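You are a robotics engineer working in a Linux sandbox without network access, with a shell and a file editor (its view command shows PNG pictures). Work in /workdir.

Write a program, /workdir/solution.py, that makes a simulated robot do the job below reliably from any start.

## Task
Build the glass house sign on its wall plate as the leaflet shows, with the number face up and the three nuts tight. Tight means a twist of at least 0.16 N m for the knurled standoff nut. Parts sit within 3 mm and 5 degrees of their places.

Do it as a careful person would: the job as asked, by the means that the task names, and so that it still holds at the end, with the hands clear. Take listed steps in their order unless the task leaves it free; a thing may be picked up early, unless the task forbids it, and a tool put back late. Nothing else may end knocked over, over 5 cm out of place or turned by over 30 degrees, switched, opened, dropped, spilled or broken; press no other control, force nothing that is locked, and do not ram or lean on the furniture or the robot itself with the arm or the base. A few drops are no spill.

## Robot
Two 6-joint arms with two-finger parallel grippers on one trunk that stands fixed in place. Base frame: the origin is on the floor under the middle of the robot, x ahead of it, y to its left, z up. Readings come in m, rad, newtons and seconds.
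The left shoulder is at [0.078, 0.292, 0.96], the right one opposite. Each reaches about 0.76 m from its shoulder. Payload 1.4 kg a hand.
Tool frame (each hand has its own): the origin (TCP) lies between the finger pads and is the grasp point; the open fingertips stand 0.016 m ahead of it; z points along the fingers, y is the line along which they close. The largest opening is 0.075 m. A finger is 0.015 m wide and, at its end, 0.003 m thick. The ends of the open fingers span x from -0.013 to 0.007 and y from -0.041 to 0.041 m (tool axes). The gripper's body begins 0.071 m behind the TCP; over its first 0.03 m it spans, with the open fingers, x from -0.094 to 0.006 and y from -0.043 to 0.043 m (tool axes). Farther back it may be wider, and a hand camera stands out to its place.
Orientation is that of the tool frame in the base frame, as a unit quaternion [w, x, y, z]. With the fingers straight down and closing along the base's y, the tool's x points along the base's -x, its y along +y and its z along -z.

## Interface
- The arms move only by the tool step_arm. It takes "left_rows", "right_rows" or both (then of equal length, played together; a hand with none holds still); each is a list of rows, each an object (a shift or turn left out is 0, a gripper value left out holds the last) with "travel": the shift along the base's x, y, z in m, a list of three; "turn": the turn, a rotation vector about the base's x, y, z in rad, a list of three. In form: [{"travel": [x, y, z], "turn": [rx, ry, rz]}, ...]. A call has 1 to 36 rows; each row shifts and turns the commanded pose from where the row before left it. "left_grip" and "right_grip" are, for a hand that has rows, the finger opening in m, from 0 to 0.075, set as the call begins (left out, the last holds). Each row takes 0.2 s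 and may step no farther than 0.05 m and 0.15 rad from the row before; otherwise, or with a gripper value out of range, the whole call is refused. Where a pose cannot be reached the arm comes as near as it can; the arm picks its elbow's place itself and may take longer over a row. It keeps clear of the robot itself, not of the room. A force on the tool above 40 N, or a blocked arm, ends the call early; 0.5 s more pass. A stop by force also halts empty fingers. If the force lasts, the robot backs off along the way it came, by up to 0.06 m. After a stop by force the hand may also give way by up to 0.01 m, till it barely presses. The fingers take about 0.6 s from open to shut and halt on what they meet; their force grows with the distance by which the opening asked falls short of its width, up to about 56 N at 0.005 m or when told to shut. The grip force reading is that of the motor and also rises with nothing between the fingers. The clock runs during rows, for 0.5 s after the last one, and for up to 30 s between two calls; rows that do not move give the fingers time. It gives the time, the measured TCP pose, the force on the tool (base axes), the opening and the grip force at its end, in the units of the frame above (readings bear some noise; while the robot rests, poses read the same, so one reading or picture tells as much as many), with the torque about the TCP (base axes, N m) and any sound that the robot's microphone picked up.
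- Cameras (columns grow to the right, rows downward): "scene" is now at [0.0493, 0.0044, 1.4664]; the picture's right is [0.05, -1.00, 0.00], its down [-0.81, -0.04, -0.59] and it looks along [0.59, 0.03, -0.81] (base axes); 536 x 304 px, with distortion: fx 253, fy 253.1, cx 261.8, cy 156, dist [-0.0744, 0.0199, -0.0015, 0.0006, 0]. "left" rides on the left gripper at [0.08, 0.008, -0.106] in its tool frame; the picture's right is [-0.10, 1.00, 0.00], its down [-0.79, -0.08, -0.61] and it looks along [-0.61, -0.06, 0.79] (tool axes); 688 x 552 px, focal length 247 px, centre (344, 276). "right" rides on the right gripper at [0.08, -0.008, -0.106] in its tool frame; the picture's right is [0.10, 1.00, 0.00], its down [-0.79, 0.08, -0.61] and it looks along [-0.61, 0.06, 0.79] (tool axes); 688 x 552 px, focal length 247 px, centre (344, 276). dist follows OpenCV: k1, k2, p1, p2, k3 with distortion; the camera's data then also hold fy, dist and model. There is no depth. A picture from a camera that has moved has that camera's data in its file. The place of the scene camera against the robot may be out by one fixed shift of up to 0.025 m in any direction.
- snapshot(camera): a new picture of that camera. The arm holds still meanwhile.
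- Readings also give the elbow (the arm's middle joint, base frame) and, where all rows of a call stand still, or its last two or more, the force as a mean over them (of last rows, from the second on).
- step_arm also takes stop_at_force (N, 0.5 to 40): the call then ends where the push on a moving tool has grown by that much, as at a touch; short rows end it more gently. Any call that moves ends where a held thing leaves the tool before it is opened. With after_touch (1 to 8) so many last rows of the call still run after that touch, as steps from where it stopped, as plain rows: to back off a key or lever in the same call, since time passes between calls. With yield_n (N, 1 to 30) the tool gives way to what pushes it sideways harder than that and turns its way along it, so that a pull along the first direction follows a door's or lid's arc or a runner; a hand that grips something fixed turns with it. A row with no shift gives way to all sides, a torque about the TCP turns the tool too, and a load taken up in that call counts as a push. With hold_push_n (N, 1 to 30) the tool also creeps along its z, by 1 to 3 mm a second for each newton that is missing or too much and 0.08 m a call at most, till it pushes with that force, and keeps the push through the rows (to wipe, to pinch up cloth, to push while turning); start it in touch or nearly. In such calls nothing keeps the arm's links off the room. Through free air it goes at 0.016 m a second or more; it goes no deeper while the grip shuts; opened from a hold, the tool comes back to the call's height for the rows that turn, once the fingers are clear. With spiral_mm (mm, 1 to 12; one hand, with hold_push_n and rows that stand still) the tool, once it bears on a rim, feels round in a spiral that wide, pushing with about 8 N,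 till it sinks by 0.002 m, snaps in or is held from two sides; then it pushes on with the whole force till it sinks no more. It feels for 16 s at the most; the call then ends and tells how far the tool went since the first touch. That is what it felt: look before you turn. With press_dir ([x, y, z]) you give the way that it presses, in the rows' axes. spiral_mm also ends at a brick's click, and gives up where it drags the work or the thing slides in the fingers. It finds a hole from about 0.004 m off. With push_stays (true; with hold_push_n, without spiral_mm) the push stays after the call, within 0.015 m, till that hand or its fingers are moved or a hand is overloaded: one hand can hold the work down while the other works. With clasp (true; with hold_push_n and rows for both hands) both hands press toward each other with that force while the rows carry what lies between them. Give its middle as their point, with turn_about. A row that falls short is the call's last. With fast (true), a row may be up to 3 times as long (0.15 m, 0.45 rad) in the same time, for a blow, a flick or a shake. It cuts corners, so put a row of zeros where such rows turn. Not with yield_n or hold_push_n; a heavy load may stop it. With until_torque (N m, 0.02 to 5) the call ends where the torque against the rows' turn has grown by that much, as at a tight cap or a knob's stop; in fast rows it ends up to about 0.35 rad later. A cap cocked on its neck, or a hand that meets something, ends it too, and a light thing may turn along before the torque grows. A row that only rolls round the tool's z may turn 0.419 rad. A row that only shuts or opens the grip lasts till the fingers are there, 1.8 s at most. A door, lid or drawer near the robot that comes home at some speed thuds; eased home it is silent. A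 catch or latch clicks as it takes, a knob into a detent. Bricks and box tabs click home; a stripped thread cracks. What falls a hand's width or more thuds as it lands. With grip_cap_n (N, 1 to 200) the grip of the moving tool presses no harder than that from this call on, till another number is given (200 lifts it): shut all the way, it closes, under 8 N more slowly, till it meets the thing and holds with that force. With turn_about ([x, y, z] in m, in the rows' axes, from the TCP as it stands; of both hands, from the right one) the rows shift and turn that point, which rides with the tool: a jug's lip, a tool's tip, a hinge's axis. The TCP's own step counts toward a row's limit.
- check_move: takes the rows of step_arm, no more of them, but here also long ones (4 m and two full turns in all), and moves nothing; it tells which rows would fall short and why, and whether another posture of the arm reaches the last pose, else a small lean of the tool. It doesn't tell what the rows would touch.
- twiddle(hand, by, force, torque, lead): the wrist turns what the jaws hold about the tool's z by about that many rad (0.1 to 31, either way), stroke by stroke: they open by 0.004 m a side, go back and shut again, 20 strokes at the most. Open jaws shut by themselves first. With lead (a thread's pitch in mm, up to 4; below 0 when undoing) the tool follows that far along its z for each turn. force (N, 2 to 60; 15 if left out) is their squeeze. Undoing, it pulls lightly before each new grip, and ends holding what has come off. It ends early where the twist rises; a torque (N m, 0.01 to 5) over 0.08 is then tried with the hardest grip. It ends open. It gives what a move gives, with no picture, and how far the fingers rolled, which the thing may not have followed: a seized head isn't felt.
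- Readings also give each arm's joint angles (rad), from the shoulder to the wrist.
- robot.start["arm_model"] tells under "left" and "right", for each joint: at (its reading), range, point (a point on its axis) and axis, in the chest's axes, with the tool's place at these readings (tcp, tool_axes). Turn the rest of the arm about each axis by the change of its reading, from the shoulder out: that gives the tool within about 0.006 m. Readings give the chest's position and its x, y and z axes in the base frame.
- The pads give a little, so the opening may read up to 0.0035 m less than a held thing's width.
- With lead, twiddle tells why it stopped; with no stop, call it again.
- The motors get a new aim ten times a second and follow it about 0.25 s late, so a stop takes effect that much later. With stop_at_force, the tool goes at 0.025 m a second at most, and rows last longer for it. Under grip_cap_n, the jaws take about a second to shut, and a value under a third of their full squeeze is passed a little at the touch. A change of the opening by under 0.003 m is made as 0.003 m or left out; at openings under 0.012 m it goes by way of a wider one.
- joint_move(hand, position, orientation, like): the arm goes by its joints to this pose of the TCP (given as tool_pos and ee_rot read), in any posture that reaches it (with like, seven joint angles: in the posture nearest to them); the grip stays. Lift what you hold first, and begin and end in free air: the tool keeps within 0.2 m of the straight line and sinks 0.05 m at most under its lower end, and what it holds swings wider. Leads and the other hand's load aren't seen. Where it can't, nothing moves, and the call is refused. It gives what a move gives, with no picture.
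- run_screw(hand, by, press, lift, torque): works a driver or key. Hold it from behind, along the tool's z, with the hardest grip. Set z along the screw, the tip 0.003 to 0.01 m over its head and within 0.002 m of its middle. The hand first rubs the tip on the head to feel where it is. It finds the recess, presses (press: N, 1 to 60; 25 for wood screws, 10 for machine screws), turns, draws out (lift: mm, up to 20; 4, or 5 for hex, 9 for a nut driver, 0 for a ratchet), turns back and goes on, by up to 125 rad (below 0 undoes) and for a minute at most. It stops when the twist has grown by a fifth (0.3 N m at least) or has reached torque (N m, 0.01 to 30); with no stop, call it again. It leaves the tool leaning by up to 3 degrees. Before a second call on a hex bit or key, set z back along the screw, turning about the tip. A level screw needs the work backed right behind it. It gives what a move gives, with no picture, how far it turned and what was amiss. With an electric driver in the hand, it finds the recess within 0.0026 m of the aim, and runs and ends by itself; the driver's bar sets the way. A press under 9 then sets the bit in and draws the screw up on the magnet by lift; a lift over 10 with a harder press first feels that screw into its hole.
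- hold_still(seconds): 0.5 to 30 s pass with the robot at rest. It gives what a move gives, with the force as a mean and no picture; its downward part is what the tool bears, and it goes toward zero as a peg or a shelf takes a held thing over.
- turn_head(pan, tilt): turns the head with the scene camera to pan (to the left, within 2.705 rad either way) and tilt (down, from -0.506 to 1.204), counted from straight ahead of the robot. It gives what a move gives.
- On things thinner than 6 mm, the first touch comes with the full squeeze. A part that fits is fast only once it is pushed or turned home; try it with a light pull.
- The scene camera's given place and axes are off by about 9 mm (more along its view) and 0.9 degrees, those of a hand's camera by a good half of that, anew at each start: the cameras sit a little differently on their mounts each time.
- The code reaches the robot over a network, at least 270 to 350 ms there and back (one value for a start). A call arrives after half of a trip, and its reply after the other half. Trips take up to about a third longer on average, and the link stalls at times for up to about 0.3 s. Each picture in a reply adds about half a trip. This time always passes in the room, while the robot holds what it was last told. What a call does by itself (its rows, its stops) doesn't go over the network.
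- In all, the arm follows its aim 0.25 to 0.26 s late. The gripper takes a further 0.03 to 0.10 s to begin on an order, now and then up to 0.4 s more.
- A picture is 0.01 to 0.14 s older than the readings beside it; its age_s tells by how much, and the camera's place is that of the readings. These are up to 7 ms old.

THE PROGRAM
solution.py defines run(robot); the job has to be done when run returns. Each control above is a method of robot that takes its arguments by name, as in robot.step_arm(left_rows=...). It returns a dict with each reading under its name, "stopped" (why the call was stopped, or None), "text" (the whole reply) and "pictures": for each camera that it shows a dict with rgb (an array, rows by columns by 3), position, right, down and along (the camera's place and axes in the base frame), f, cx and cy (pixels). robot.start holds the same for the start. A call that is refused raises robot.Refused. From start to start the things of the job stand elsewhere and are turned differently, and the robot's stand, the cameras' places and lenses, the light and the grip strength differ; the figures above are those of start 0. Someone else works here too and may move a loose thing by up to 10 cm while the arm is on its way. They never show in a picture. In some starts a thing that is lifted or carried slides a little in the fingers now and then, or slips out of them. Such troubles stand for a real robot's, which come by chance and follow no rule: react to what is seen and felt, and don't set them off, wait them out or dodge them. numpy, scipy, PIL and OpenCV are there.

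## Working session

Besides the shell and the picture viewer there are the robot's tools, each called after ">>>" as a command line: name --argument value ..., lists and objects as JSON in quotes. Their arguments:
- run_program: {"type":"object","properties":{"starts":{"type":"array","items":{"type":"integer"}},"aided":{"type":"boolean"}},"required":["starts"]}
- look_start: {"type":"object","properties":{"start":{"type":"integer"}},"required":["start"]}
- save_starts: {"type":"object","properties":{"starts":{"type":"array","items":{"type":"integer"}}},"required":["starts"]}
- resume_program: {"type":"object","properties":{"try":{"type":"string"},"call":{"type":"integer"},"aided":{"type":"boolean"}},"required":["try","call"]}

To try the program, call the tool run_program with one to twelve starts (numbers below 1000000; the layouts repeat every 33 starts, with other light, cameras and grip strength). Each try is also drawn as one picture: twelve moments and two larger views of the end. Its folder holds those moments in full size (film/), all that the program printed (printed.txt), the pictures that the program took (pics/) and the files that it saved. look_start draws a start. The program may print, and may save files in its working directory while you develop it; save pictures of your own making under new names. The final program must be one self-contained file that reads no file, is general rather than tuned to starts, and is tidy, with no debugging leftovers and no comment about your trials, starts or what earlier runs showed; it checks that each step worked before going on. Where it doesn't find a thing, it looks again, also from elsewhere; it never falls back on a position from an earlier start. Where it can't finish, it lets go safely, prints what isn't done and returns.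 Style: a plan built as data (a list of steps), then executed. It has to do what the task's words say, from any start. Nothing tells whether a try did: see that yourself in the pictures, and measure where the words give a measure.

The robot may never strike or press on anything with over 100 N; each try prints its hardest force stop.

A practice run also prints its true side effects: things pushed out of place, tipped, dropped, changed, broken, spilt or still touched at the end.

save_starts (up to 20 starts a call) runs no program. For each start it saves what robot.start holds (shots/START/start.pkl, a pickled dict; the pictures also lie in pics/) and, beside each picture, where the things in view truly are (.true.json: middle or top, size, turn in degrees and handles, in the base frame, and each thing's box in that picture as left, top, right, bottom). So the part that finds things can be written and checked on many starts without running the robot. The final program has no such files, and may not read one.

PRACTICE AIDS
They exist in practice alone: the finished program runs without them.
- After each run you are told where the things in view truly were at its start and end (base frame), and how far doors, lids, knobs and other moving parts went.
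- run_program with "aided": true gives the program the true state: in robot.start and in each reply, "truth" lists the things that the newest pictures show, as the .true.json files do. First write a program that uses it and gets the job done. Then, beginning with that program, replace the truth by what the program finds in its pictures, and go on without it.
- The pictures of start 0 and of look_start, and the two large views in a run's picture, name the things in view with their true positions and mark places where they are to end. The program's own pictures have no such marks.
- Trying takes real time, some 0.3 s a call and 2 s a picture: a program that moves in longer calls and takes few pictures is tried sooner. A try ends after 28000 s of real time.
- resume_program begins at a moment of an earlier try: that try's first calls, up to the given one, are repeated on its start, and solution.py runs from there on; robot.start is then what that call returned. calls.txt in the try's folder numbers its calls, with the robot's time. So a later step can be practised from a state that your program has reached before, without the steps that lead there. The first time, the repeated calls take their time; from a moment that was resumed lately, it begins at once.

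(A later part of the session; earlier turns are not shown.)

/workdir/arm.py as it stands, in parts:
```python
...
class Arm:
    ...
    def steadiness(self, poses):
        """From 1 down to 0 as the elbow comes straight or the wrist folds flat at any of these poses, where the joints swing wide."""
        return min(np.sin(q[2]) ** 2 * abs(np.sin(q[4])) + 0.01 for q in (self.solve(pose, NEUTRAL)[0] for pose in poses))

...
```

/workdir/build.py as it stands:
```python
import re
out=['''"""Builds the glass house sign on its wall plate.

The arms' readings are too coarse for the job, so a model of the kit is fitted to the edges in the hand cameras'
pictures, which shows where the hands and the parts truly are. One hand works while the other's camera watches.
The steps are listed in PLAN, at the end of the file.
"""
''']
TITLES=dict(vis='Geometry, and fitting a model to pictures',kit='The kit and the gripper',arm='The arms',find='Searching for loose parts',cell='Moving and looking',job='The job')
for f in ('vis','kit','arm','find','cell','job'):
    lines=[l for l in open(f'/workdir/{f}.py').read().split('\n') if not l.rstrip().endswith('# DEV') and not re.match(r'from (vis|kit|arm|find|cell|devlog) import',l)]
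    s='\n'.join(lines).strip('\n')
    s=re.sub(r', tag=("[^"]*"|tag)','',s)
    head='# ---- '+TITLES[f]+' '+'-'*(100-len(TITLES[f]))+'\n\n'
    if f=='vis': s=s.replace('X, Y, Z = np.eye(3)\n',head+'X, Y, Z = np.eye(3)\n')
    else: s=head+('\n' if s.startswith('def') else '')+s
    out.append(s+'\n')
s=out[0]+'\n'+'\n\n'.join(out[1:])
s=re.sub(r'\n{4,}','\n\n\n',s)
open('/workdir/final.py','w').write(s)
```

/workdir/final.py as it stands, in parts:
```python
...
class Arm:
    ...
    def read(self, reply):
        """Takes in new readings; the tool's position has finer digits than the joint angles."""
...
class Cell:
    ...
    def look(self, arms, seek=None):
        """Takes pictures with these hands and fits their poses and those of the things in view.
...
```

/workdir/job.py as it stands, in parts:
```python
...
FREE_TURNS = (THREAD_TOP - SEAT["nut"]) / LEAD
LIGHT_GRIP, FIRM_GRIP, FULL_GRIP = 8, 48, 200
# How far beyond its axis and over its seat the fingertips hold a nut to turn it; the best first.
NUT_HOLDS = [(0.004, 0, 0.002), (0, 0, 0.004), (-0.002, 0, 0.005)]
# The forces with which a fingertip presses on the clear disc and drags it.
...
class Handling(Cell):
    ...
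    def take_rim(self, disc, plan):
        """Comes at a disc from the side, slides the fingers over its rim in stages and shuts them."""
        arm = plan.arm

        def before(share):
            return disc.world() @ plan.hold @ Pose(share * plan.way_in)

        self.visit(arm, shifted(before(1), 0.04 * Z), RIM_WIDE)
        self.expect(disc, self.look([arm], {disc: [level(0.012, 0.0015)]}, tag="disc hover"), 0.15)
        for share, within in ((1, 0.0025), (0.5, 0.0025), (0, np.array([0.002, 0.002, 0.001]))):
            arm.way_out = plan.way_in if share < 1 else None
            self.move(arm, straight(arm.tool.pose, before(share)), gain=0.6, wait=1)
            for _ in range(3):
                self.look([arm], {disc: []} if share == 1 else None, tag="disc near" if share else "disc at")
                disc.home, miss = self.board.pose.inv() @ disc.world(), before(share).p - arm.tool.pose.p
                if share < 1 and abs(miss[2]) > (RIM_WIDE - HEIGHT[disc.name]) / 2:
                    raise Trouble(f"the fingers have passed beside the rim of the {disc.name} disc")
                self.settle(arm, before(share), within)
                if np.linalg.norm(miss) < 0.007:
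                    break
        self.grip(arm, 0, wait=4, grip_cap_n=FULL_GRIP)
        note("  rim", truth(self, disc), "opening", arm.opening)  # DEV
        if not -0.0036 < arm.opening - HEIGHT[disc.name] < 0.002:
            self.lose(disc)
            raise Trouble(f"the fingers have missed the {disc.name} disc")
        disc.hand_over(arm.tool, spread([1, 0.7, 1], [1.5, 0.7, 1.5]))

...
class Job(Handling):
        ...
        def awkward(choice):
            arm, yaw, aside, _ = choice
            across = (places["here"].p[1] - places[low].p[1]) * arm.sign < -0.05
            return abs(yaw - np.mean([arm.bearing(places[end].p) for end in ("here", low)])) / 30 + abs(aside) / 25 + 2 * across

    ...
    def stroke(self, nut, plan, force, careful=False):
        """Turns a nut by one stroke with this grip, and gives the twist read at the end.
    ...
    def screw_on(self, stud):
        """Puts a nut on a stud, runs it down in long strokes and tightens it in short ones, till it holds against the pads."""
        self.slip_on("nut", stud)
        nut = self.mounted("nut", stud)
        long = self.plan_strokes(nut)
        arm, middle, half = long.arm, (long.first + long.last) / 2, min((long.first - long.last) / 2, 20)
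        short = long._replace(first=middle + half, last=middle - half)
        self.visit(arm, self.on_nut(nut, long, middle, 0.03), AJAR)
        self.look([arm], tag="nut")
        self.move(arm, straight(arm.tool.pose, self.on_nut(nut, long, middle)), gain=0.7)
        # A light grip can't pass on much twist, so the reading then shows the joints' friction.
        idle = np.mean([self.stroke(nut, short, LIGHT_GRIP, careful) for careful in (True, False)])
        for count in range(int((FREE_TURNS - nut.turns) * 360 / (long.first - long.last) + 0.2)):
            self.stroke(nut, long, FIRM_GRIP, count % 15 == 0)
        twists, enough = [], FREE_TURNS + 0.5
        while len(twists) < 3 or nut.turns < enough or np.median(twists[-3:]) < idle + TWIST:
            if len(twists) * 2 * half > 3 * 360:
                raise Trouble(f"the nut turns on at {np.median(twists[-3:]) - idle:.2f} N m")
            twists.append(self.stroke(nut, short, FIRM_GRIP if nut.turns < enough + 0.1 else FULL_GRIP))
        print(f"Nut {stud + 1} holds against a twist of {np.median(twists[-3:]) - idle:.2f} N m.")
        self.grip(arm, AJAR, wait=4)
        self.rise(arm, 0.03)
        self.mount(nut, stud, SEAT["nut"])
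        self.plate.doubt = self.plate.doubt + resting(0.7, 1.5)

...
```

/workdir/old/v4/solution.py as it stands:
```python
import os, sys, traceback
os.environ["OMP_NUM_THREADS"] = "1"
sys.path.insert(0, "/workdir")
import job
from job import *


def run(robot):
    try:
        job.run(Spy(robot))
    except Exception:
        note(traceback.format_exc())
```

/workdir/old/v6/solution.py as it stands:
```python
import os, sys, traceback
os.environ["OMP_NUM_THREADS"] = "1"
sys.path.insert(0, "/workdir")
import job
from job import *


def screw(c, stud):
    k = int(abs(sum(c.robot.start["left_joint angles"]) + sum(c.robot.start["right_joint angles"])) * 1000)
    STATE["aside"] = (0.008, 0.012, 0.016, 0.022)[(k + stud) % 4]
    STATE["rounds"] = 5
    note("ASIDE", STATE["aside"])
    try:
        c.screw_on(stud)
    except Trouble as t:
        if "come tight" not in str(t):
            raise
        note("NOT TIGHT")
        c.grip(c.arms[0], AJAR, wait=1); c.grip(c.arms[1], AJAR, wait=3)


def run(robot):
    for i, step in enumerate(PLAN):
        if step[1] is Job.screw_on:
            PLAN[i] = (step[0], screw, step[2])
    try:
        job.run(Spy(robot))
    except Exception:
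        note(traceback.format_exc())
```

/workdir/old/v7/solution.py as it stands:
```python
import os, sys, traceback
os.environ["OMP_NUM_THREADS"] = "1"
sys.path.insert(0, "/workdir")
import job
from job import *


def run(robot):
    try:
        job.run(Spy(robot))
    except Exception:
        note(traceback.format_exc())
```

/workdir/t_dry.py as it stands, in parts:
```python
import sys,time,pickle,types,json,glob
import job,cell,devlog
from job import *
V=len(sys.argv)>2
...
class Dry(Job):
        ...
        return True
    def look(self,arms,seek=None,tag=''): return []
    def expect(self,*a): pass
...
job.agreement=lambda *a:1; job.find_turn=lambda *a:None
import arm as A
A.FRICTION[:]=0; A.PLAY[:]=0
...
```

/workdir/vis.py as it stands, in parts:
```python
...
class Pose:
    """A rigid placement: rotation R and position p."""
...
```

```bash
cd /workdir && export OMP_NUM_THREADS=1 && python - <<'EOF'
s=open('job.py').read()
s=s.replace("NUT_HOLDS = [(0.004, 0, 0.002), (0, 0, 0.004), (-0.002, 0, 0.005)]","NUT_HOLDS = [(0.001, 0, 0.002), (0, 0, 0.004), (-0.002, 0, 0.005)]")
s=s.replace("arm.way_out = plan.way_in if share < 1 else None","arm.way_out = (1 - share) * plan.way_in if share < 1 else None")
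old=s[s.index("        # A light grip can't pass on much twist"):s.index("        twists, enough = [], FREE_TURNS + 0.5")]
new='''        # With a light grip, or while the nut runs free, the twist that is read is that of the joints' friction.
        light = [self.stroke(nut, short, LIGHT_GRIP, careful) for careful in (True, False)]
        free = [self.stroke(nut, long, FIRM_GRIP, count % 15 == 0)
                for count in range(int((FREE_TURNS - nut.turns) * 360 / (long.first - long.last) + 0.2))]
        idle = min(np.median(light + free), max(light))
'''
s=s.replace(old,new)
open('job.py','w').write(s)
EOF
time python t_dry.py q v; python build.py && python lint.py; diff old/v9/solution_028.py final.py
```

```text
       hold 0.0834 0 left -30 0 -90 0.08 0.08 cost 1.4
       hold 0.1047 0 right 35 0 90 0.08 0.08 cost 1.7
      stir left 55 -27 [-0.0 0.0 2.0 ; -0.0 -0.0 -0.0]
    strokes left 60 1 -10 -40
Nut 1 holds against a twist of 0.40 N m.
    strokes left 55 0 21 -69
Nut 2 holds against a twist of 0.40 N m.
    strokes right 55 0 69 -21
Nut 3 holds against a twist of 0.40 N m.
(0.65, 0) True sim 1302 cpu 30
unused in sides {'eye'}
unused in edges {'eye'}
unused top []
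undefined set()
attrs never read set()
twice []
long lines 1 143
10c10
< from itertools import cycle, product
---
> from itertools import cycle, product, takewhile
828a829,832
>     def steadiness(self, poses):
>         """From 1 down to 0 as the elbow comes straight or the wrist folds flat at any of these poses, where the joints swing wide."""
>         return min(np.sin(q[2]) ** 2 * abs(np.sin(q[4])) + 0.01 for q in (self.solve(pose, NEUTRAL)[0] for pose in poses))
> 
1272c1276
< NUT_HOLDS = [(0.004, 0, 0.002), (0, 0, 0.004), (-0.002, 0, 0.005)]
---
> NUT_HOLDS = [(0.001, 0, 0.002), (0, 0, 0.004), (-0.002, 0, 0.005)]
1484,1486c1488,1494
<         """Comes at a disc from the side, slides the fingers over its rim and shuts them."""
<         arm, clear = plan.arm, plan.hold @ Pose(plan.way_in)
<         self.visit(arm, shifted(disc.world() @ clear, 0.04 * Z), RIM_WIDE)
---
>         """Comes at a disc from the side, slides the fingers over its rim in stages and shuts them."""
>         arm = plan.arm
> 
>         def before(share):
>             return disc.world() @ plan.hold @ Pose(share * plan.way_in)
> 
>         self.visit(arm, shifted(before(1), 0.04 * Z), RIM_WIDE)
1488,1495c1496,1506
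<         self.move(arm, straight(arm.tool.pose, disc.world() @ clear), gain=0.7)
<         self.look([arm], {disc: []})
<         disc.home = self.board.pose.inv() @ disc.world()
<         self.settle(arm, disc.world() @ clear, 0.0025)
<         arm.way_out = plan.way_in
<         self.move(arm, straight(arm.tool.pose, disc.world() @ plan.hold), gain=0.5)
<         self.look([arm])
<         self.settle(arm, disc.world() @ plan.hold, np.array([0.002, 0.002, 0.001]))
---
>         for share, within in ((1, 0.0025), (0.5, 0.0025), (0, np.array([0.002, 0.002, 0.001]))):
>             arm.way_out = (1 - share) * plan.way_in if share < 1 else None
>             self.move(arm, straight(arm.tool.pose, before(share)), gain=0.6, wait=1)
>             for _ in range(3):
>                 self.look([arm], {disc: []} if share == 1 else None if share else "disc at")
>                 disc.home, miss = self.board.pose.inv() @ disc.world(), before(share).p - arm.tool.pose.p
>                 if share < 1 and abs(miss[2]) > (RIM_WIDE - HEIGHT[disc.name]) / 2:
>                     raise Trouble(f"the fingers have passed beside the rim of the {disc.name} disc")
>                 self.settle(arm, before(share), within)
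>                 if np.linalg.norm(miss) < 0.007:
>                     break
1505c1516
<         self.grip(arm, RIM_AJAR)
---
>         self.grip(arm, max(RIM_AJAR, arm.opening))
1797c1808,1809
<             for arm, yaw, *how in choices:
---
>             least, plan = np.inf, None
>             for arm, yaw, *how in takewhile(lambda choice: awkward(choice) + 1 < least, choices):
1800,1802c1812,1817
<                     pose = disc.world().inv() @ places["here"] @ hold(yaw, *how)
<                     return DiscPlan(arm, pose, room(*start)[1], room(*stop)[1], *((None, by) if end == "here" else (end, None)))
<             return None
---
>                     pose, (room_in, way_in), (room_out, way_out) = places["here"] @ hold(yaw, *how), room(*start), room(*stop)
>                     cost = awkward((arm, yaw, *how)) + 80 * (0.08 - min(room_in, room_out)) + 0.6 / arm.steadiness([pose, pose @ Pose(way_in)])
>                     if cost < least:
>                         outcome = (None, by) if end == "here" else (end, None)
>                         least, plan = cost, DiscPlan(arm, disc.world().inv() @ pose, way_in, way_out, *outcome)
>             return plan
1805c1820
<         for spare, end, firsts in ((0.07, low, [0]), (0.04, low, [0]), (0.07, low, turns), (0.05, high, [0, *turns]), (0.04, low, turns),
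---
>         for spare, end, firsts in ((0.04, low, [0]), (0.07, low, turns), (0.05, high, [0, *turns]), (0.04, low, turns),
1993,1996c2008,2012
<         # A light grip can't pass on much twist, so the reading then shows the joints' friction.
<         idle = np.mean([self.stroke(nut, short, LIGHT_GRIP, careful) for careful in (True, False)])
<         for count in range(int((FREE_TURNS - nut.turns) * 360 / (long.first - long.last) + 0.2)):
<             self.stroke(nut, long, FIRM_GRIP, count % 15 == 0)
---
>         # With a light grip, or while the nut runs free, the twist that is read is that of the joints' friction.
>         light = [self.stroke(nut, short, LIGHT_GRIP, careful) for careful in (True, False)]
>         free = [self.stroke(nut, long, FIRM_GRIP, count % 15 == 0)
>                 for count in range(int((FREE_TURNS - nut.turns) * 360 / (long.first - long.last) + 0.2))]
>         idle = min(np.median(light + free), max(light))
real	0m30.789s
user	0m30.468s
sys	0m0.156s
```

```bash
cd /workdir && export OMP_NUM_THREADS=1 && python - <<'EOF'
s=open('job.py').read()
s=s.replace('''{disc: []} if share == 1 else None, tag="disc near" if share else "disc at")''','''{disc: []} if share == 1 else None, tag="disc near")''')
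s=s.replace('''                    cost = awkward((arm, yaw, *how)) + 80 * (0.08 - min(room_in, room_out)) + 0.6 / arm.steadiness([pose, pose @ Pose(way_in)])
''','''                    cost = (awkward((arm, yaw, *how)) + 80 * (0.08 - min(room_in, room_out))
                            + 0.6 / arm.steadiness([pose, pose @ Pose(way_in)]))
''')
open('job.py','w').write(s)
EOF
python build.py && python lint.py; grep -n "share == 1" final.py; grep -n "tag\|DEV\|note(" final.py | head
cat > t_final.py <<'EOF'
import re
src=open('t_dry.py').read()
src=src.replace("import job,cell,devlog\nfrom job import *","import final as job, final as cell\nfrom final import *\nSTATE={}").replace("import arm as A","import final as A").replace("def look(self,arms,seek=None,tag='')","def look(self,arms,seek=None)").replace("L[8:9]","L[4:5]")
exec(src)
EOF
time python t_final.py q; cp final.py solution.py; mkdir -p old/v10 && cp vis.py kit.py arm.py find.py cell.py job.py final.py old/v10/
```

```text
unused in sides {'eye'}
unused in edges {'eye'}
unused top []
undefined set()
attrs never read set()
twice []
long lines 0 140
1500:                self.look([arm], {disc: []} if share == 1 else None)
1120:    def staggered(self, goals, pace):
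1141:        aims, apart = self.staggered(goals, pace)
1143:            go(self.staggered({arm: arm.tool.pose if self.held(arm) else self.park(arm) for arm in self.arms}, pace)[0], None)
1144:            aims = self.staggered(goals, pace)[0]
1488:        """Comes at a disc from the side, slides the fingers over its rim in stages and shuts them."""
Nut 1 holds against a twist of 0.40 N m.
Nut 2 holds against a twist of 0.40 N m.
Nut 3 holds against a twist of 0.40 N m.
(0.6, -0.1) True sim 1134 cpu 47
real	0m47.758s
user	0m47.693s
sys	0m0.032s
```

>>> run_program --starts '[141,150,135,144,151,156,158,138,137,148,162,139]' --aided false

```text
start 141: the program ran to its end; ended at 1690 s after 718 calls; force stops 0; side effects: none; picture: runs/031_start141/film.png
truly, at the start (base frame, m): green drilled disc middle [0.57, 0.285, 0.822], turned -90.0 degrees; clear number disc middle [0.57, -0.185, 0.822], turned -90.0 degrees; long standoff barrel middle [0.42, 0.256, 0.774], turned 0.0 degrees; short standoff barrel middle [0.42, 0.1, 0.768], turned 0.0 degrees; white nylon bush middle [0.42, 0.0, 0.772], turned 0.0 degrees; long standoff barrel middle [0.42, 0.308, 0.774], turned 0.0 degrees; short standoff barrel middle [0.42, 0.152, 0.768], turned 0.0 degrees; white nylon bush middle [0.42, -0.052, 0.772], turned 0.0 degrees; long standoff barrel middle [0.42, 0.36, 0.774], turned 0.0 degrees; short standoff barrel middle [0.42, 0.204, 0.768], turned 0.0 degrees; white nylon bush middle [0.42, -0.104, 0.772], turned 0.0 degrees; knurled standoff nut middle [0.42, -0.156, 0.767], turned 0.0 degrees; knurled standoff nut middle [0.42, -0.208, 0.767], turned 0.0 degrees; knurled standoff nut middle [0.42, -0.26, 0.767], turned 0.0 degrees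; steel wall plate middle [0.562, 0.05, 0.847], turned -90.0 degrees; sign work board middle [0.53, 0.05, 0.78], turned -90.0 degrees
truly, at the end (base frame, m): green drilled disc middle [0.55, 0.05, 0.846], turned -92.0 degrees; clear number disc middle [0.55, 0.05, 0.867], turned -91.0 degrees; short standoff barrel middle [0.6, 0.049, 0.857], turned 3.0 degrees; white nylon bush middle [0.6, 0.049, 0.87], turned 13.0 degrees; long standoff barrel middle [0.526, 0.094, 0.83], turned -27.0 degrees; short standoff barrel middle [0.526, 0.094, 0.857], turned -2.0 degrees; white nylon bush middle [0.526, 0.094, 0.87], turned 10.0 degrees; long standoff barrel middle [0.524, 0.008, 0.83], turned -43.0 degrees; short standoff barrel middle [0.524, 0.008, 0.857], turned -18.0 degrees; white nylon bush middle [0.524, 0.007, 0.87], turned 0.0 degrees; knurled standoff nut middle [0.6, 0.049, 0.882], turned -6.0 degrees; knurled standoff nut middle [0.526, 0.094, 0.882], turned -2.0 degrees; knurled standoff nut middle [0.524, 0.007, 0.882], turned -7.0 degrees; steel wall plate middle [0.563, 0.05, 0.847], turned -92.0 degrees; sign work board middle [0.53, 0.05, 0.78], turned -90.0 degrees
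Nut 1 holds against a twist of 0.42 N m.
Nut 2 holds against a twist of 0.48 N m.
Nut 3 holds against a twist of 0.41 N m.
The sign is built and its nuts are tight.

start 150: the program ran to its end; ended at 1511 s after 598 calls; force stops 0; side effects: none; picture: runs/031_start150/film.png
truly, at the start (base frame, m): green drilled disc middle [0.62, 0.235, 0.822], turned -90.0 degrees; clear number disc middle [0.62, -0.235, 0.822], turned -90.0 degrees; long standoff barrel middle [0.47, 0.206, 0.774], turned 0.0 degrees; short standoff barrel middle [0.47, 0.05, 0.768], turned 0.0 degrees; white nylon bush middle [0.47, -0.05, 0.772], turned 0.0 degrees; long standoff barrel middle [0.47, 0.258, 0.774], turned 0.0 degrees; short standoff barrel middle [0.47, 0.102, 0.768], turned 0.0 degrees; white nylon bush middle [0.47, -0.102, 0.772], turned 0.0 degrees; long standoff barrel middle [0.47, 0.31, 0.774], turned 0.0 degrees; short standoff barrel middle [0.47, 0.154, 0.768], turned 0.0 degrees; white nylon bush middle [0.47, -0.154, 0.772], turned 0.0 degrees; knurled standoff nut middle [0.47, -0.206, 0.767], turned 0.0 degrees; knurled standoff nut middle [0.47, -0.258, 0.767], turned 0.0 degrees; knurled standoff nut middle [0.47, -0.31, 0.767], turned 0.0 degrees; steel wall plate middle [0.612, 0.0, 0.847], turned -90.0 degrees; sign work board middle [0.58, 0.0, 0.78], turned -90.0 degrees
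truly, at the end (base frame, m): green drilled disc middle [0.597, 0.001, 0.846], turned -92.0 degrees; clear number disc middle [0.6, 0.0, 0.867], turned -91.0 degrees; short standoff barrel middle [0.65, -0.001, 0.857], turned 4.0 degrees; white nylon bush middle [0.65, -0.001, 0.87], turned -145.0 degrees; long standoff barrel middle [0.577, 0.044, 0.83], turned -28.0 degrees; short standoff barrel middle [0.576, 0.044, 0.857], turned 5.0 degrees; white nylon bush middle [0.576, 0.044, 0.87], turned 100.0 degrees; long standoff barrel middle [0.574, -0.043, 0.83], turned -36.0 degrees; short standoff barrel middle [0.574, -0.043, 0.857], turned -19.0 degrees; white nylon bush middle [0.574, -0.042, 0.87], turned 19.0 degrees; knurled standoff nut middle [0.65, -0.001, 0.882], turned -12.0 degrees; knurled standoff nut middle [0.576, 0.044, 0.882], turned 0.0 degrees; knurled standoff nut middle [0.574, -0.043, 0.882], turned -10.0 degrees
Nut 1 holds against a twist of 0.21 N m.
Nut 2 holds against a twist of 0.40 N m.
Nut 3 holds against a twist of 0.26 N m.
The sign is built and its nuts are tight.

start 135: the program ran to its end; ended at 1487 s after 596 calls; force stops 0; side effects: none; picture: runs/031_start135/film.png
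truly, at the start (base frame, m): green drilled disc middle [0.62, 0.135, 0.822], turned -90.0 degrees; clear number disc middle [0.62, -0.335, 0.822], turned -90.0 degrees; long standoff barrel middle [0.47, 0.106, 0.774], turned 0.0 degrees; short standoff barrel middle [0.47, -0.05, 0.768], turned 0.0 degrees; white nylon bush middle [0.47, -0.15, 0.772], turned 0.0 degrees; long standoff barrel middle [0.47, 0.158, 0.774], turned 0.0 degrees; short standoff barrel middle [0.47, 0.002, 0.768], turned 0.0 degrees; white nylon bush middle [0.47, -0.202, 0.772], turned 0.0 degrees; long standoff barrel middle [0.47, 0.21, 0.774], turned 0.0 degrees; short standoff barrel middle [0.47, 0.054, 0.768], turned 0.0 degrees; white nylon bush middle [0.47, -0.254, 0.772], turned 0.0 degrees; knurled standoff nut middle [0.47, -0.306, 0.767], turned 0.0 degrees; knurled standoff nut middle [0.47, -0.358, 0.767], turned 0.0 degrees; knurled standoff nut middle [0.47, -0.41, 0.767], turned 0.0 degrees
truly, at the end (base frame, m): green drilled disc middle [0.6, -0.099, 0.846], turned -91.0 degrees; clear number disc middle [0.6, -0.1, 0.867], turned -90.0 degrees; short standoff barrel middle [0.65, -0.101, 0.857], turned -15.0 degrees; white nylon bush middle [0.65, -0.101, 0.87], turned -3.0 degrees; long standoff barrel middle [0.576, -0.056, 0.83], turned -17.0 degrees; short standoff barrel middle [0.576, -0.056, 0.857], turned -12.0 degrees; white nylon bush middle [0.576, -0.056, 0.87], turned 12.0 degrees; long standoff barrel middle [0.574, -0.143, 0.83], turned -35.0 degrees; short standoff barrel middle [0.574, -0.143, 0.857], turned -23.0 degrees; white nylon bush middle [0.574, -0.143, 0.87], turned 4.0 degrees; knurled standoff nut middle [0.65, -0.101, 0.882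], turned -18.0 degrees; knurled standoff nut middle [0.576, -0.056, 0.882], turned 28.0 degrees; knurled standoff nut middle [0.574, -0.143, 0.882], turned -4.0 degrees; steel wall plate middle [0.613, -0.1, 0.847], turned -92.0 degrees
long barrel on stud 3: the long is not where it should be
Nut 1 holds against a twist of 0.24 N m.
nut tight on stud 2: the nut is not where it should be
Nut 2 holds against a twist of 0.22 N m.
Nut 3 holds against a twist of 0.35 N m.
The sign is built and its nuts are tight.

start 144: the program ran to its end; ended at 1580 s after 626 calls; force stops 0; side effects: none; picture: runs/031_start144/film.png
truly, at the start (base frame, m): green drilled disc middle [0.57, 0.235, 0.822], turned -90.0 degrees; clear number disc middle [0.57, -0.235, 0.822], turned -90.0 degrees; long standoff barrel middle [0.42, 0.206, 0.774], turned 0.0 degrees; short standoff barrel middle [0.42, 0.05, 0.768], turned 0.0 degrees; white nylon bush middle [0.42, -0.05, 0.772], turned 0.0 degrees; long standoff barrel middle [0.42, 0.258, 0.774], turned 0.0 degrees; short standoff barrel middle [0.42, 0.102, 0.768], turned 0.0 degrees; white nylon bush middle [0.42, -0.102, 0.772], turned 0.0 degrees; long standoff barrel middle [0.42, 0.31, 0.774], turned 0.0 degrees; short standoff barrel middle [0.42, 0.154, 0.768], turned 0.0 degrees; white nylon bush middle [0.42, -0.154, 0.772], turned 0.0 degrees; knurled standoff nut middle [0.42, -0.206, 0.767], turned 0.0 degrees; knurled standoff nut middle [0.42, -0.258, 0.767], turned 0.0 degrees; knurled standoff nut middle [0.42, -0.31, 0.767], turned 0.0 degrees; steel wall plate middle [0.562, 0.0, 0.847], turned -90.0 degrees; sign work board middle [0.53, 0.0, 0.78], turned -90.0 degrees
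truly, at the end (base frame, m): green drilled disc middle [0.55, -0.002, 0.846], turned -92.0 degrees; clear number disc middle [0.55, -0.001, 0.867], turned -92.0 degrees; short standoff barrel middle [0.6, -0.002, 0.857], turned 4.0 degrees; white nylon bush middle [0.6, -0.002, 0.87], turned 55.0 degrees; long standoff barrel middle [0.527, 0.044, 0.83], turned -24.0 degrees; short standoff barrel middle [0.527, 0.044, 0.857], turned 8.0 degrees; white nylon bush middle [0.526, 0.043, 0.87], turned 11.0 degrees; long standoff barrel middle [0.524, -0.042, 0.83], turned -40.0 degrees; short standoff barrel middle [0.524, -0.043, 0.857], turned -9.0 degrees; white nylon bush middle [0.524, -0.043, 0.87], turned 2.0 degrees; knurled standoff nut middle [0.6, -0.001, 0.882], turned 7.0 degrees; knurled standoff nut middle [0.526, 0.044, 0.882], turned 0.0 degrees; knurled standoff nut middle [0.524, -0.043, 0.882], turned -3.0 degrees
short barrel on stud 2: the short is not where it should be
Nut 1 holds against a twist of 0.22 N m.
Nut 2 holds against a twist of 0.35 N m.
Nut 3 holds against a twist of 0.20 N m.
The sign is built and its nuts are tight.

start 151: the program ran to its end; ended at 1614 s after 654 calls; force stops 0; side effects: none; picture: runs/031_start151/film.png
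truly, at the start (base frame, m): green drilled disc middle [0.52, 0.235, 0.822], turned -90.0 degrees; clear number disc middle [0.52, -0.235, 0.822], turned -90.0 degrees; long standoff barrel middle [0.37, 0.206, 0.774], turned 0.0 degrees; short standoff barrel middle [0.37, 0.05, 0.768], turned 0.0 degrees; white nylon bush middle [0.37, -0.05, 0.772], turned 0.0 degrees; long standoff barrel middle [0.37, 0.258, 0.774], turned 0.0 degrees; short standoff barrel middle [0.37, 0.102, 0.768], turned 0.0 degrees; white nylon bush middle [0.37, -0.102, 0.772], turned 0.0 degrees; long standoff barrel middle [0.37, 0.31, 0.774], turned 0.0 degrees; short standoff barrel middle [0.37, 0.154, 0.768], turned 0.0 degrees; white nylon bush middle [0.37, -0.154, 0.772], turned 0.0 degrees; knurled standoff nut middle [0.37, -0.206, 0.767], turned 0.0 degrees; knurled standoff nut middle [0.37, -0.258, 0.767], turned 0.0 degrees; knurled standoff nut middle [0.37, -0.31, 0.767], turned 0.0 degrees; steel wall plate middle [0.512, 0.0, 0.847], turned -90.0 degrees; sign work board middle [0.48, 0.0, 0.78], turned -90.0 degrees
truly, at the end (base frame, m): green drilled disc middle [0.499, -0.001, 0.846], turned -91.0 degrees; clear number disc middle [0.5, -0.001, 0.867], turned -91.0 degrees; short standoff barrel middle [0.55, -0.002, 0.857], turned 6.0 degrees; white nylon bush middle [0.55, -0.001, 0.87], turned -4.0 degrees; long standoff barrel middle [0.476, 0.043, 0.83], turned -25.0 degrees; short standoff barrel middle [0.476, 0.043, 0.857], turned -4.0 degrees; white nylon bush middle [0.476, 0.044, 0.87], turned -15.0 degrees; long standoff barrel middle [0.473, -0.042, 0.83], turned -41.0 degrees; short standoff barrel middle [0.473, -0.043, 0.857], turned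 -16.0 degrees; white nylon bush middle [0.474, -0.043, 0.87], turned -174.0 degrees; knurled standoff nut middle [0.55, -0.001, 0.882], turned -7.0 degrees; knurled standoff nut middle [0.476, 0.044, 0.882], turned 3.0 degrees; knurled standoff nut middle [0.474, -0.043, 0.882], turned 1.0 degrees; steel wall plate middle [0.513, 0.0, 0.847], turned -92.0 degrees
Nut 1 holds against a twist of 0.36 N m.
nut tight on stud 2: the nut is not where it should be
Nut 2 holds against a twist of 0.32 N m.
Nut 3 holds against a twist of 0.20 N m.
The sign is built and its nuts are tight.

start 156: the program ran to its end; ended at 1399 s after 603 calls; force stops 0; side effects: none; picture: runs/031_start156/film.png
truly, at the start (base frame, m): green drilled disc middle [0.62, 0.185, 0.822], turned -90.0 degrees; clear number disc middle [0.62, -0.285, 0.822], turned -90.0 degrees; long standoff barrel middle [0.47, 0.156, 0.774], turned 0.0 degrees; short standoff barrel middle [0.47, 0.0, 0.768], turned 0.0 degrees; white nylon bush middle [0.47, -0.1, 0.772], turned 0.0 degrees; long standoff barrel middle [0.47, 0.208, 0.774], turned 0.0 degrees; short standoff barrel middle [0.47, 0.052, 0.768], turned 0.0 degrees; white nylon bush middle [0.47, -0.152, 0.772], turned 0.0 degrees; long standoff barrel middle [0.47, 0.26, 0.774], turned 0.0 degrees; short standoff barrel middle [0.47, 0.104, 0.768], turned 0.0 degrees; white nylon bush middle [0.47, -0.204, 0.772], turned 0.0 degrees; knurled standoff nut middle [0.47, -0.256, 0.767], turned 0.0 degrees; knurled standoff nut middle [0.47, -0.308, 0.767], turned 0.0 degrees; knurled standoff nut middle [0.47, -0.36, 0.767], turned 0.0 degrees
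truly, at the end (base frame, m): green drilled disc middle [0.599, -0.05, 0.846], turned -93.0 degrees; clear number disc middle [0.599, -0.049, 0.867], turned -91.0 degrees; short standoff barrel middle [0.65, -0.051, 0.857], turned -14.0 degrees; white nylon bush middle [0.65, -0.051, 0.87], turned -5.0 degrees; long standoff barrel middle [0.577, -0.006, 0.83], turned -21.0 degrees; short standoff barrel middle [0.576, -0.006, 0.857], turned 3.0 degrees; white nylon bush middle [0.576, -0.006, 0.87], turned 17.0 degrees; long standoff barrel middle [0.574, -0.092, 0.83], turned -34.0 degrees; short standoff barrel middle [0.574, -0.092, 0.857], turned -22.0 degrees; white nylon bush middle [0.574, -0.092, 0.87], turned 6.0 degrees; knurled standoff nut middle [0.65, -0.051, 0.882], turned -18.0 degrees; knurled standoff nut middle [0.576, -0.006, 0.882], turned -5.0 degrees; knurled standoff nut middle [0.574, -0.093, 0.882], turned -28.0 degrees
Nut 1 holds against a twist of 0.39 N m.
Nut 2 holds against a twist of 0.47 N m.
Nut 3 holds against a twist of 0.58 N m.
The sign is built and its nuts are tight.

start 158: the program ran to its end; ended at 1526 s after 624 calls; force stops 0; side effects: none; picture: runs/031_start158/film.png
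truly, at the start (base frame, m): green drilled disc middle [0.52, 0.335, 0.822], turned -90.0 degrees; clear number disc middle [0.52, -0.135, 0.822], turned -90.0 degrees; long standoff barrel middle [0.37, 0.306, 0.774], turned 0.0 degrees; short standoff barrel middle [0.37, 0.15, 0.768], turned 0.0 degrees; white nylon bush middle [0.37, 0.05, 0.772], turned 0.0 degrees; long standoff barrel middle [0.37, 0.358, 0.774], turned 0.0 degrees; short standoff barrel middle [0.37, 0.202, 0.768], turned 0.0 degrees; white nylon bush middle [0.37, -0.002, 0.772], turned 0.0 degrees; long standoff barrel middle [0.37, 0.41, 0.774], turned 0.0 degrees; short standoff barrel middle [0.37, 0.254, 0.768], turned 0.0 degrees; white nylon bush middle [0.37, -0.054, 0.772], turned 0.0 degrees; knurled standoff nut middle [0.37, -0.106, 0.767], turned 0.0 degrees; knurled standoff nut middle [0.37, -0.158, 0.767], turned 0.0 degrees; knurled standoff nut middle [0.37, -0.21, 0.767], turned 0.0 degrees; steel wall plate middle [0.512, 0.1, 0.847], turned -90.0 degrees; sign work board middle [0.48, 0.1, 0.78], turned -90.0 degrees
truly, at the end (base frame, m): green drilled disc middle [0.503, 0.101, 0.846], turned -91.0 degrees; clear number disc middle [0.5, 0.1, 0.867], turned -91.0 degrees; short standoff barrel middle [0.55, 0.099, 0.857], turned 2.0 degrees; white nylon bush middle [0.55, 0.099, 0.87], turned 6.0 degrees; long standoff barrel middle [0.477, 0.144, 0.83], turned -32.0 degrees; short standoff barrel middle [0.477, 0.144, 0.857], turned -5.0 degrees; white nylon bush middle [0.476, 0.144, 0.87], turned 4.0 degrees; long standoff barrel middle [0.474, 0.058, 0.83], turned -49.0 degrees; short standoff barrel middle [0.474, 0.058, 0.857], turned -39.0 degrees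; white nylon bush middle [0.474, 0.057, 0.87], turned 9.0 degrees; knurled standoff nut middle [0.55, 0.099, 0.882], turned -18.0 degrees; knurled standoff nut middle [0.476, 0.144, 0.882], turned -1.0 degrees; knurled standoff nut middle [0.474, 0.057, 0.882], turned -15.0 degrees; steel wall plate middle [0.513, 0.1, 0.847], turned -92.0 degrees; sign work board middle [0.48, 0.1, 0.78], turned -90.0 degrees
Nut 1 holds against a twist of 0.20 N m.
Nut 2 holds against a twist of 0.43 N m.
Nut 3 holds against a twist of 0.44 N m.
The sign is built and its nuts are tight.

start 138: the program ran to its end; ended at 1453 s after 593 calls; force stops 0; side effects: none; picture: runs/031_start138/film.png
truly, at the start (base frame, m): green drilled disc middle [0.62, 0.335, 0.822], turned -90.0 degrees; clear number disc middle [0.62, -0.135, 0.822], turned -90.0 degrees; long standoff barrel middle [0.47, 0.306, 0.774], turned 0.0 degrees; short standoff barrel middle [0.47, 0.15, 0.768], turned 0.0 degrees; white nylon bush middle [0.47, 0.05, 0.772], turned 0.0 degrees; long standoff barrel middle [0.47, 0.358, 0.774], turned 0.0 degrees; short standoff barrel middle [0.47, 0.202, 0.768], turned 0.0 degrees; white nylon bush middle [0.47, -0.002, 0.772], turned 0.0 degrees; long standoff barrel middle [0.47, 0.41, 0.774], turned 0.0 degrees; short standoff barrel middle [0.47, 0.254, 0.768], turned 0.0 degrees; white nylon bush middle [0.47, -0.054, 0.772], turned 0.0 degrees; knurled standoff nut middle [0.47, -0.106, 0.767], turned 0.0 degrees; knurled standoff nut middle [0.47, -0.158, 0.767], turned 0.0 degrees; knurled standoff nut middle [0.47, -0.21, 0.767], turned 0.0 degrees; steel wall plate middle [0.612, 0.1, 0.847], turned -90.0 degrees; sign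 work board middle [0.58, 0.1, 0.78], turned -90.0 degrees
truly, at the end (base frame, m): green drilled disc middle [0.601, 0.1, 0.846], turned -91.0 degrees; clear number disc middle [0.6, 0.1, 0.867], turned -91.0 degrees; short standoff barrel middle [0.65, 0.098, 0.857], turned -1.0 degrees; white nylon bush middle [0.65, 0.099, 0.87], turned 9.0 degrees; long standoff barrel middle [0.577, 0.144, 0.83], turned -25.0 degrees; short standoff barrel middle [0.576, 0.144, 0.857], turned -6.0 degrees; white nylon bush middle [0.576, 0.144, 0.87], turned 18.0 degrees; long standoff barrel middle [0.574, 0.058, 0.83], turned -39.0 degrees; short standoff barrel middle [0.574, 0.058, 0.857], turned -30.0 degrees; white nylon bush middle [0.574, 0.057, 0.87], turned 4.0 degrees; knurled standoff nut middle [0.65, 0.099, 0.882], turned -17.0 degrees; knurled standoff nut middle [0.576, 0.144, 0.882], turned -14.0 degrees; knurled standoff nut middle [0.574, 0.057, 0.882], turned -16.0 degrees; steel wall plate middle [0.613, 0.1, 0.847], turned -92.0 degrees; sign work board middle [0.58, 0.1, 0.78], turned -90.0 degrees
Nut 1 holds against a twist of 0.27 N m.
Nut 2 holds against a twist of 0.30 N m.
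Nut 3 holds against a twist of 0.20 N m.
The sign is built and its nuts are tight.

start 137: the program ran to its end; ended at 2235 s after 877 calls; force stops 0; side effects: none; picture: runs/031_start137/film.png
truly, at the start (base frame, m): green drilled disc middle [0.67, 0.185, 0.822], turned -90.0 degrees; clear number disc middle [0.67, -0.285, 0.822], turned -90.0 degrees; long standoff barrel middle [0.52, 0.156, 0.774], turned 0.0 degrees; short standoff barrel middle [0.52, 0.0, 0.768], turned 0.0 degrees; white nylon bush middle [0.52, -0.1, 0.772], turned 0.0 degrees; long standoff barrel middle [0.52, 0.208, 0.774], turned 0.0 degrees; short standoff barrel middle [0.52, 0.052, 0.768], turned 0.0 degrees; white nylon bush middle [0.52, -0.152, 0.772], turned 0.0 degrees; long standoff barrel middle [0.52, 0.26, 0.774], turned 0.0 degrees; short standoff barrel middle [0.52, 0.104, 0.768], turned 0.0 degrees; white nylon bush middle [0.52, -0.204, 0.772], turned 0.0 degrees; knurled standoff nut middle [0.52, -0.256, 0.767], turned 0.0 degrees; knurled standoff nut middle [0.52, -0.308, 0.767], turned 0.0 degrees; knurled standoff nut middle [0.52, -0.36, 0.767], turned 0.0 degrees
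truly, at the end (base frame, m): green drilled disc middle [0.65, -0.049, 0.846], turned -93.0 degrees; clear number disc middle [0.649, -0.05, 0.867], turned -92.0 degrees; short standoff barrel middle [0.7, -0.051, 0.857], turned -15.0 degrees; white nylon bush middle [0.699, -0.051, 0.87], turned -16.0 degrees; long standoff barrel middle [0.627, -0.006, 0.83], turned -27.0 degrees; short standoff barrel middle [0.627, -0.006, 0.857], turned -13.0 degrees; white nylon bush middle [0.627, -0.006, 0.87], turned 11.0 degrees; long standoff barrel middle [0.624, -0.093, 0.83], turned -32.0 degrees; short standoff barrel middle [0.623, -0.092, 0.857], turned -22.0 degrees; white nylon bush middle [0.623, -0.092, 0.87], turned -5.0 degrees; knurled standoff nut middle [0.7, -0.051, 0.882], turned -10.0 degrees; knurled standoff nut middle [0.626, -0.006, 0.882], turned -9.0 degrees; knurled standoff nut middle [0.624, -0.092, 0.882], turned -16.0 degrees
Nut 1 holds against a twist of 0.21 N m.
Nut 2 holds against a twist of 0.22 N m.
nut tight on stud 3: the nut turns on at 0.05 N m
nut tight on stud 3: the nut turns on at 0.15 N m
nut tight on stud 3: the nut turns on at 0.13 N m
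Nut 3 holds against a twist of 0.20 N m.
The sign is built and its nuts are tight.

start 148: the program ran to its end; ended at 1623 s after 699 calls; force stops 0; side effects: none; picture: runs/031_start148/film.png
truly, at the start (base frame, m): green drilled disc middle [0.62, 0.285, 0.822], turned -90.0 degrees; clear number disc middle [0.62, -0.185, 0.822], turned -90.0 degrees; long standoff barrel middle [0.47, 0.256, 0.774], turned 0.0 degrees; short standoff barrel middle [0.47, 0.1, 0.768], turned 0.0 degrees; white nylon bush middle [0.47, 0.0, 0.772], turned 0.0 degrees; long standoff barrel middle [0.47, 0.308, 0.774], turned 0.0 degrees; short standoff barrel middle [0.47, 0.152, 0.768], turned 0.0 degrees; white nylon bush middle [0.47, -0.052, 0.772], turned 0.0 degrees; long standoff barrel middle [0.47, 0.36, 0.774], turned 0.0 degrees; short standoff barrel middle [0.47, 0.204, 0.768], turned 0.0 degrees; white nylon bush middle [0.47, -0.104, 0.772], turned 0.0 degrees; knurled standoff nut middle [0.47, -0.156, 0.767], turned 0.0 degrees; knurled standoff nut middle [0.47, -0.208, 0.767], turned 0.0 degrees; knurled standoff nut middle [0.47, -0.26, 0.767], turned 0.0 degrees; steel wall plate middle [0.612, 0.05, 0.847], turned -90.0 degrees; sign work board middle [0.58, 0.05, 0.78], turned -90.0 degrees
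truly, at the end (base frame, m): green drilled disc middle [0.6, 0.05, 0.846], turned -93.0 degrees; clear number disc middle [0.6, 0.049, 0.867], turned -91.0 degrees; short standoff barrel middle [0.65, 0.049, 0.857], turned 4.0 degrees; white nylon bush middle [0.65, 0.049, 0.87], turned 0.0 degrees; long standoff barrel middle [0.577, 0.095, 0.83], turned -25.0 degrees; short standoff barrel middle [0.576, 0.094, 0.857], turned -4.0 degrees; white nylon bush middle [0.576, 0.094, 0.87], turned 14.0 degrees; long standoff barrel middle [0.574, 0.008, 0.83], turned -31.0 degrees; short standoff barrel middle [0.574, 0.008, 0.857], turned -22.0 degrees; white nylon bush middle [0.574, 0.007, 0.87], turned 8.0 degrees; knurled standoff nut middle [0.65, 0.049, 0.882], turned -15.0 degrees; knurled standoff nut middle [0.576, 0.094, 0.882], turned -12.0 degrees; knurled standoff nut middle [0.574, 0.007, 0.882], turned -41.0 degrees
long barrel on stud 3: the long is not where it should be
Nut 1 holds against a twist of 0.20 N m.
Nut 2 holds against a twist of 0.20 N m.
Nut 3 holds against a twist of 0.25 N m.
The sign is built and its nuts are tight.

start 162: the program ran to its end; ended at 2490 s after 967 calls; force stops 0; side effects: none; picture: runs/031_start162/film.png
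truly, at the start (base frame, m): green drilled disc middle [0.62, 0.135, 0.822], turned -90.0 degrees; clear number disc middle [0.62, -0.335, 0.822], turned -90.0 degrees; long standoff barrel middle [0.47, 0.106, 0.774], turned 0.0 degrees; short standoff barrel middle [0.47, -0.05, 0.768], turned 0.0 degrees; white nylon bush middle [0.47, -0.15, 0.772], turned 0.0 degrees; long standoff barrel middle [0.47, 0.158, 0.774], turned 0.0 degrees; short standoff barrel middle [0.47, 0.002, 0.768], turned 0.0 degrees; white nylon bush middle [0.47, -0.202, 0.772], turned 0.0 degrees; long standoff barrel middle [0.47, 0.21, 0.774], turned 0.0 degrees; short standoff barrel middle [0.47, 0.054, 0.768], turned 0.0 degrees; white nylon bush middle [0.47, -0.254, 0.772], turned 0.0 degrees; knurled standoff nut middle [0.47, -0.306, 0.767], turned 0.0 degrees; knurled standoff nut middle [0.47, -0.358, 0.767], turned 0.0 degrees; knurled standoff nut middle [0.47, -0.41, 0.767], turned 0.0 degrees
truly, at the end (base frame, m): green drilled disc middle [0.599, -0.099, 0.846], turned -93.0 degrees; clear number disc middle [0.599, -0.099, 0.867], turned -92.0 degrees; long standoff barrel middle [0.576, -0.056, 0.83], turned -118.0 degrees; short standoff barrel middle [0.65, -0.101, 0.857], turned -18.0 degrees; white nylon bush middle [0.649, -0.101, 0.87], turned -2.0 degrees; short standoff barrel middle [0.576, -0.056, 0.857], turned -12.0 degrees; white nylon bush middle [0.576, -0.056, 0.87], turned 83.0 degrees; long standoff barrel middle [0.574, -0.143, 0.83], turned -37.0 degrees; short standoff barrel middle [0.573, -0.142, 0.857], turned -24.0 degrees; white nylon bush middle [0.573, -0.142, 0.87], turned 22.0 degrees; knurled standoff nut middle [0.65, -0.101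, 0.882], turned 44.0 degrees; knurled standoff nut middle [0.576, -0.056, 0.882], turned -6.0 degrees; knurled standoff nut middle [0.574, -0.142, 0.882], turned 7.0 degrees; steel wall plate middle [0.612, -0.1, 0.847], turned -92.0 degrees; sign work board middle [0.58, -0.1, 0.78], turned -90.0 degrees
long barrel on stud 1: the long has slipped out of the fingers
long barrel on stud 2: the long is not where it should be
nut tight on stud 1: the nut has slipped out of the fingers
Nut 1 holds against a twist of 0.33 N m.
nut tight on stud 2: the nut turns on at -0.00 N m
nut tight on stud 2: the nut turns on at 0.10 N m
nut tight on stud 2: the nut turns on at 0.10 N m
nut tight on stud 2: the nut turns on at 0.10 N m
Nut 3 holds against a twist of 0.39 N m.
Not done: nut tight on stud 2

start 139: the program ran to its end; ended at 2513 s after 915 calls; force stops 0; side effects: none; picture: runs/031_start139/film.png
truly, at the start (base frame, m): green drilled disc middle [0.57, 0.285, 0.822], turned -90.0 degrees; clear number disc middle [0.57, -0.185, 0.822], turned -90.0 degrees; long standoff barrel middle [0.42, 0.256, 0.774], turned 0.0 degrees; short standoff barrel middle [0.42, 0.1, 0.768], turned 0.0 degrees; white nylon bush middle [0.42, 0.0, 0.772], turned 0.0 degrees; long standoff barrel middle [0.42, 0.308, 0.774], turned 0.0 degrees; short standoff barrel middle [0.42, 0.152, 0.768], turned 0.0 degrees; white nylon bush middle [0.42, -0.052, 0.772], turned 0.0 degrees; long standoff barrel middle [0.42, 0.36, 0.774], turned 0.0 degrees; short standoff barrel middle [0.42, 0.204, 0.768], turned 0.0 degrees; white nylon bush middle [0.42, -0.104, 0.772], turned 0.0 degrees; knurled standoff nut middle [0.42, -0.156, 0.767], turned 0.0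 degrees; knurled standoff nut middle [0.42, -0.208, 0.767], turned 0.0 degrees; knurled standoff nut middle [0.42, -0.26, 0.767], turned 0.0 degrees; steel wall plate middle [0.562, 0.05, 0.847], turned -90.0 degrees; sign work board middle [0.53, 0.05, 0.78], turned -90.0 degrees
truly, at the end (base frame, m): green drilled disc middle [0.55, 0.05, 0.846], turned -91.0 degrees; clear number disc middle [0.549, 0.05, 0.867], turned -92.0 degrees; short standoff barrel middle [0.6, 0.049, 0.857], turned -9.0 degrees; white nylon bush middle [0.6, 0.049, 0.87], turned 13.0 degrees; long standoff barrel middle [0.527, 0.094, 0.83], turned -17.0 degrees; short standoff barrel middle [0.526, 0.095, 0.857], turned -134.0 degrees; white nylon bush middle [0.526, 0.094, 0.87], turned 16.0 degrees; long standoff barrel middle [0.524, 0.008, 0.83], turned -41.0 degrees; short standoff barrel middle [0.523, 0.008, 0.857], turned -19.0 degrees; white nylon bush middle [0.523, 0.008, 0.87], turned 14.0 degrees; knurled standoff nut middle [0.6, 0.049, 0.882], turned 9.0 degrees; knurled standoff nut middle [0.526, 0.094, 0.882], turned 11.0 degrees; knurled standoff nut middle [0.524, 0.008, 0.882], turned 4.0 degrees; steel wall plate middle [0.563, 0.05, 0.847], turned -92.0 degrees; sign work board middle [0.53, 0.05, 0.78], turned -90.0 degrees
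long barrel on stud 2: the long is not where it should be
short barrel on stud 2: the short has slipped out of the fingers
nut tight on stud 1: the nut turns on at 0.17 N m
nut tight on stud 1: the nut turns on at 0.14 N m
Nut 1 holds against a twist of 0.29 N m.
nut tight on stud 2: the nut turns on at 0.18 N m
Nut 2 holds against a twist of 0.23 N m.
Nut 3 holds against a twist of 0.20 N m.
The sign is built and its nuts are tight.
```

```bash
cd /workdir && cmp solution.py final.py && ls runs/031_start162/film | tail -5 && ls runs/031_start162/pics | wc -l && ls runs/031_start162/pics | tail -40 | tr '\n' ' ' && python -c "
from PIL import Image
print(Image.open('runs/031_start162/film.png').size)"
```

```text
07_1013s.png
08_1252s.png
09_1714s.png
10_2113s.png
11_2490s.png
538
804_right.json 804_right.png 807_right.json 807_right.png 870_right.json 870_right.png 873_right.json 873_right.png 876_right.json 876_right.png 939_right.json 939_right.png 941_right.json 941_right.png 945_right.json 945_right.png 946_left.json 946_left.png 948_right.json 948_right.png 949_left.json 949_left.png 951_right.json 951_right.png 952_left.json 952_left.png 955_right.json 955_right.png 956_left.json 956_left.png 958_right.json 958_right.png 961_right.json 961_right.png 966_right.json 966_right.png 970_right.json 970_right.png 973_right.json 973_right.png (1280, 1000)
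```

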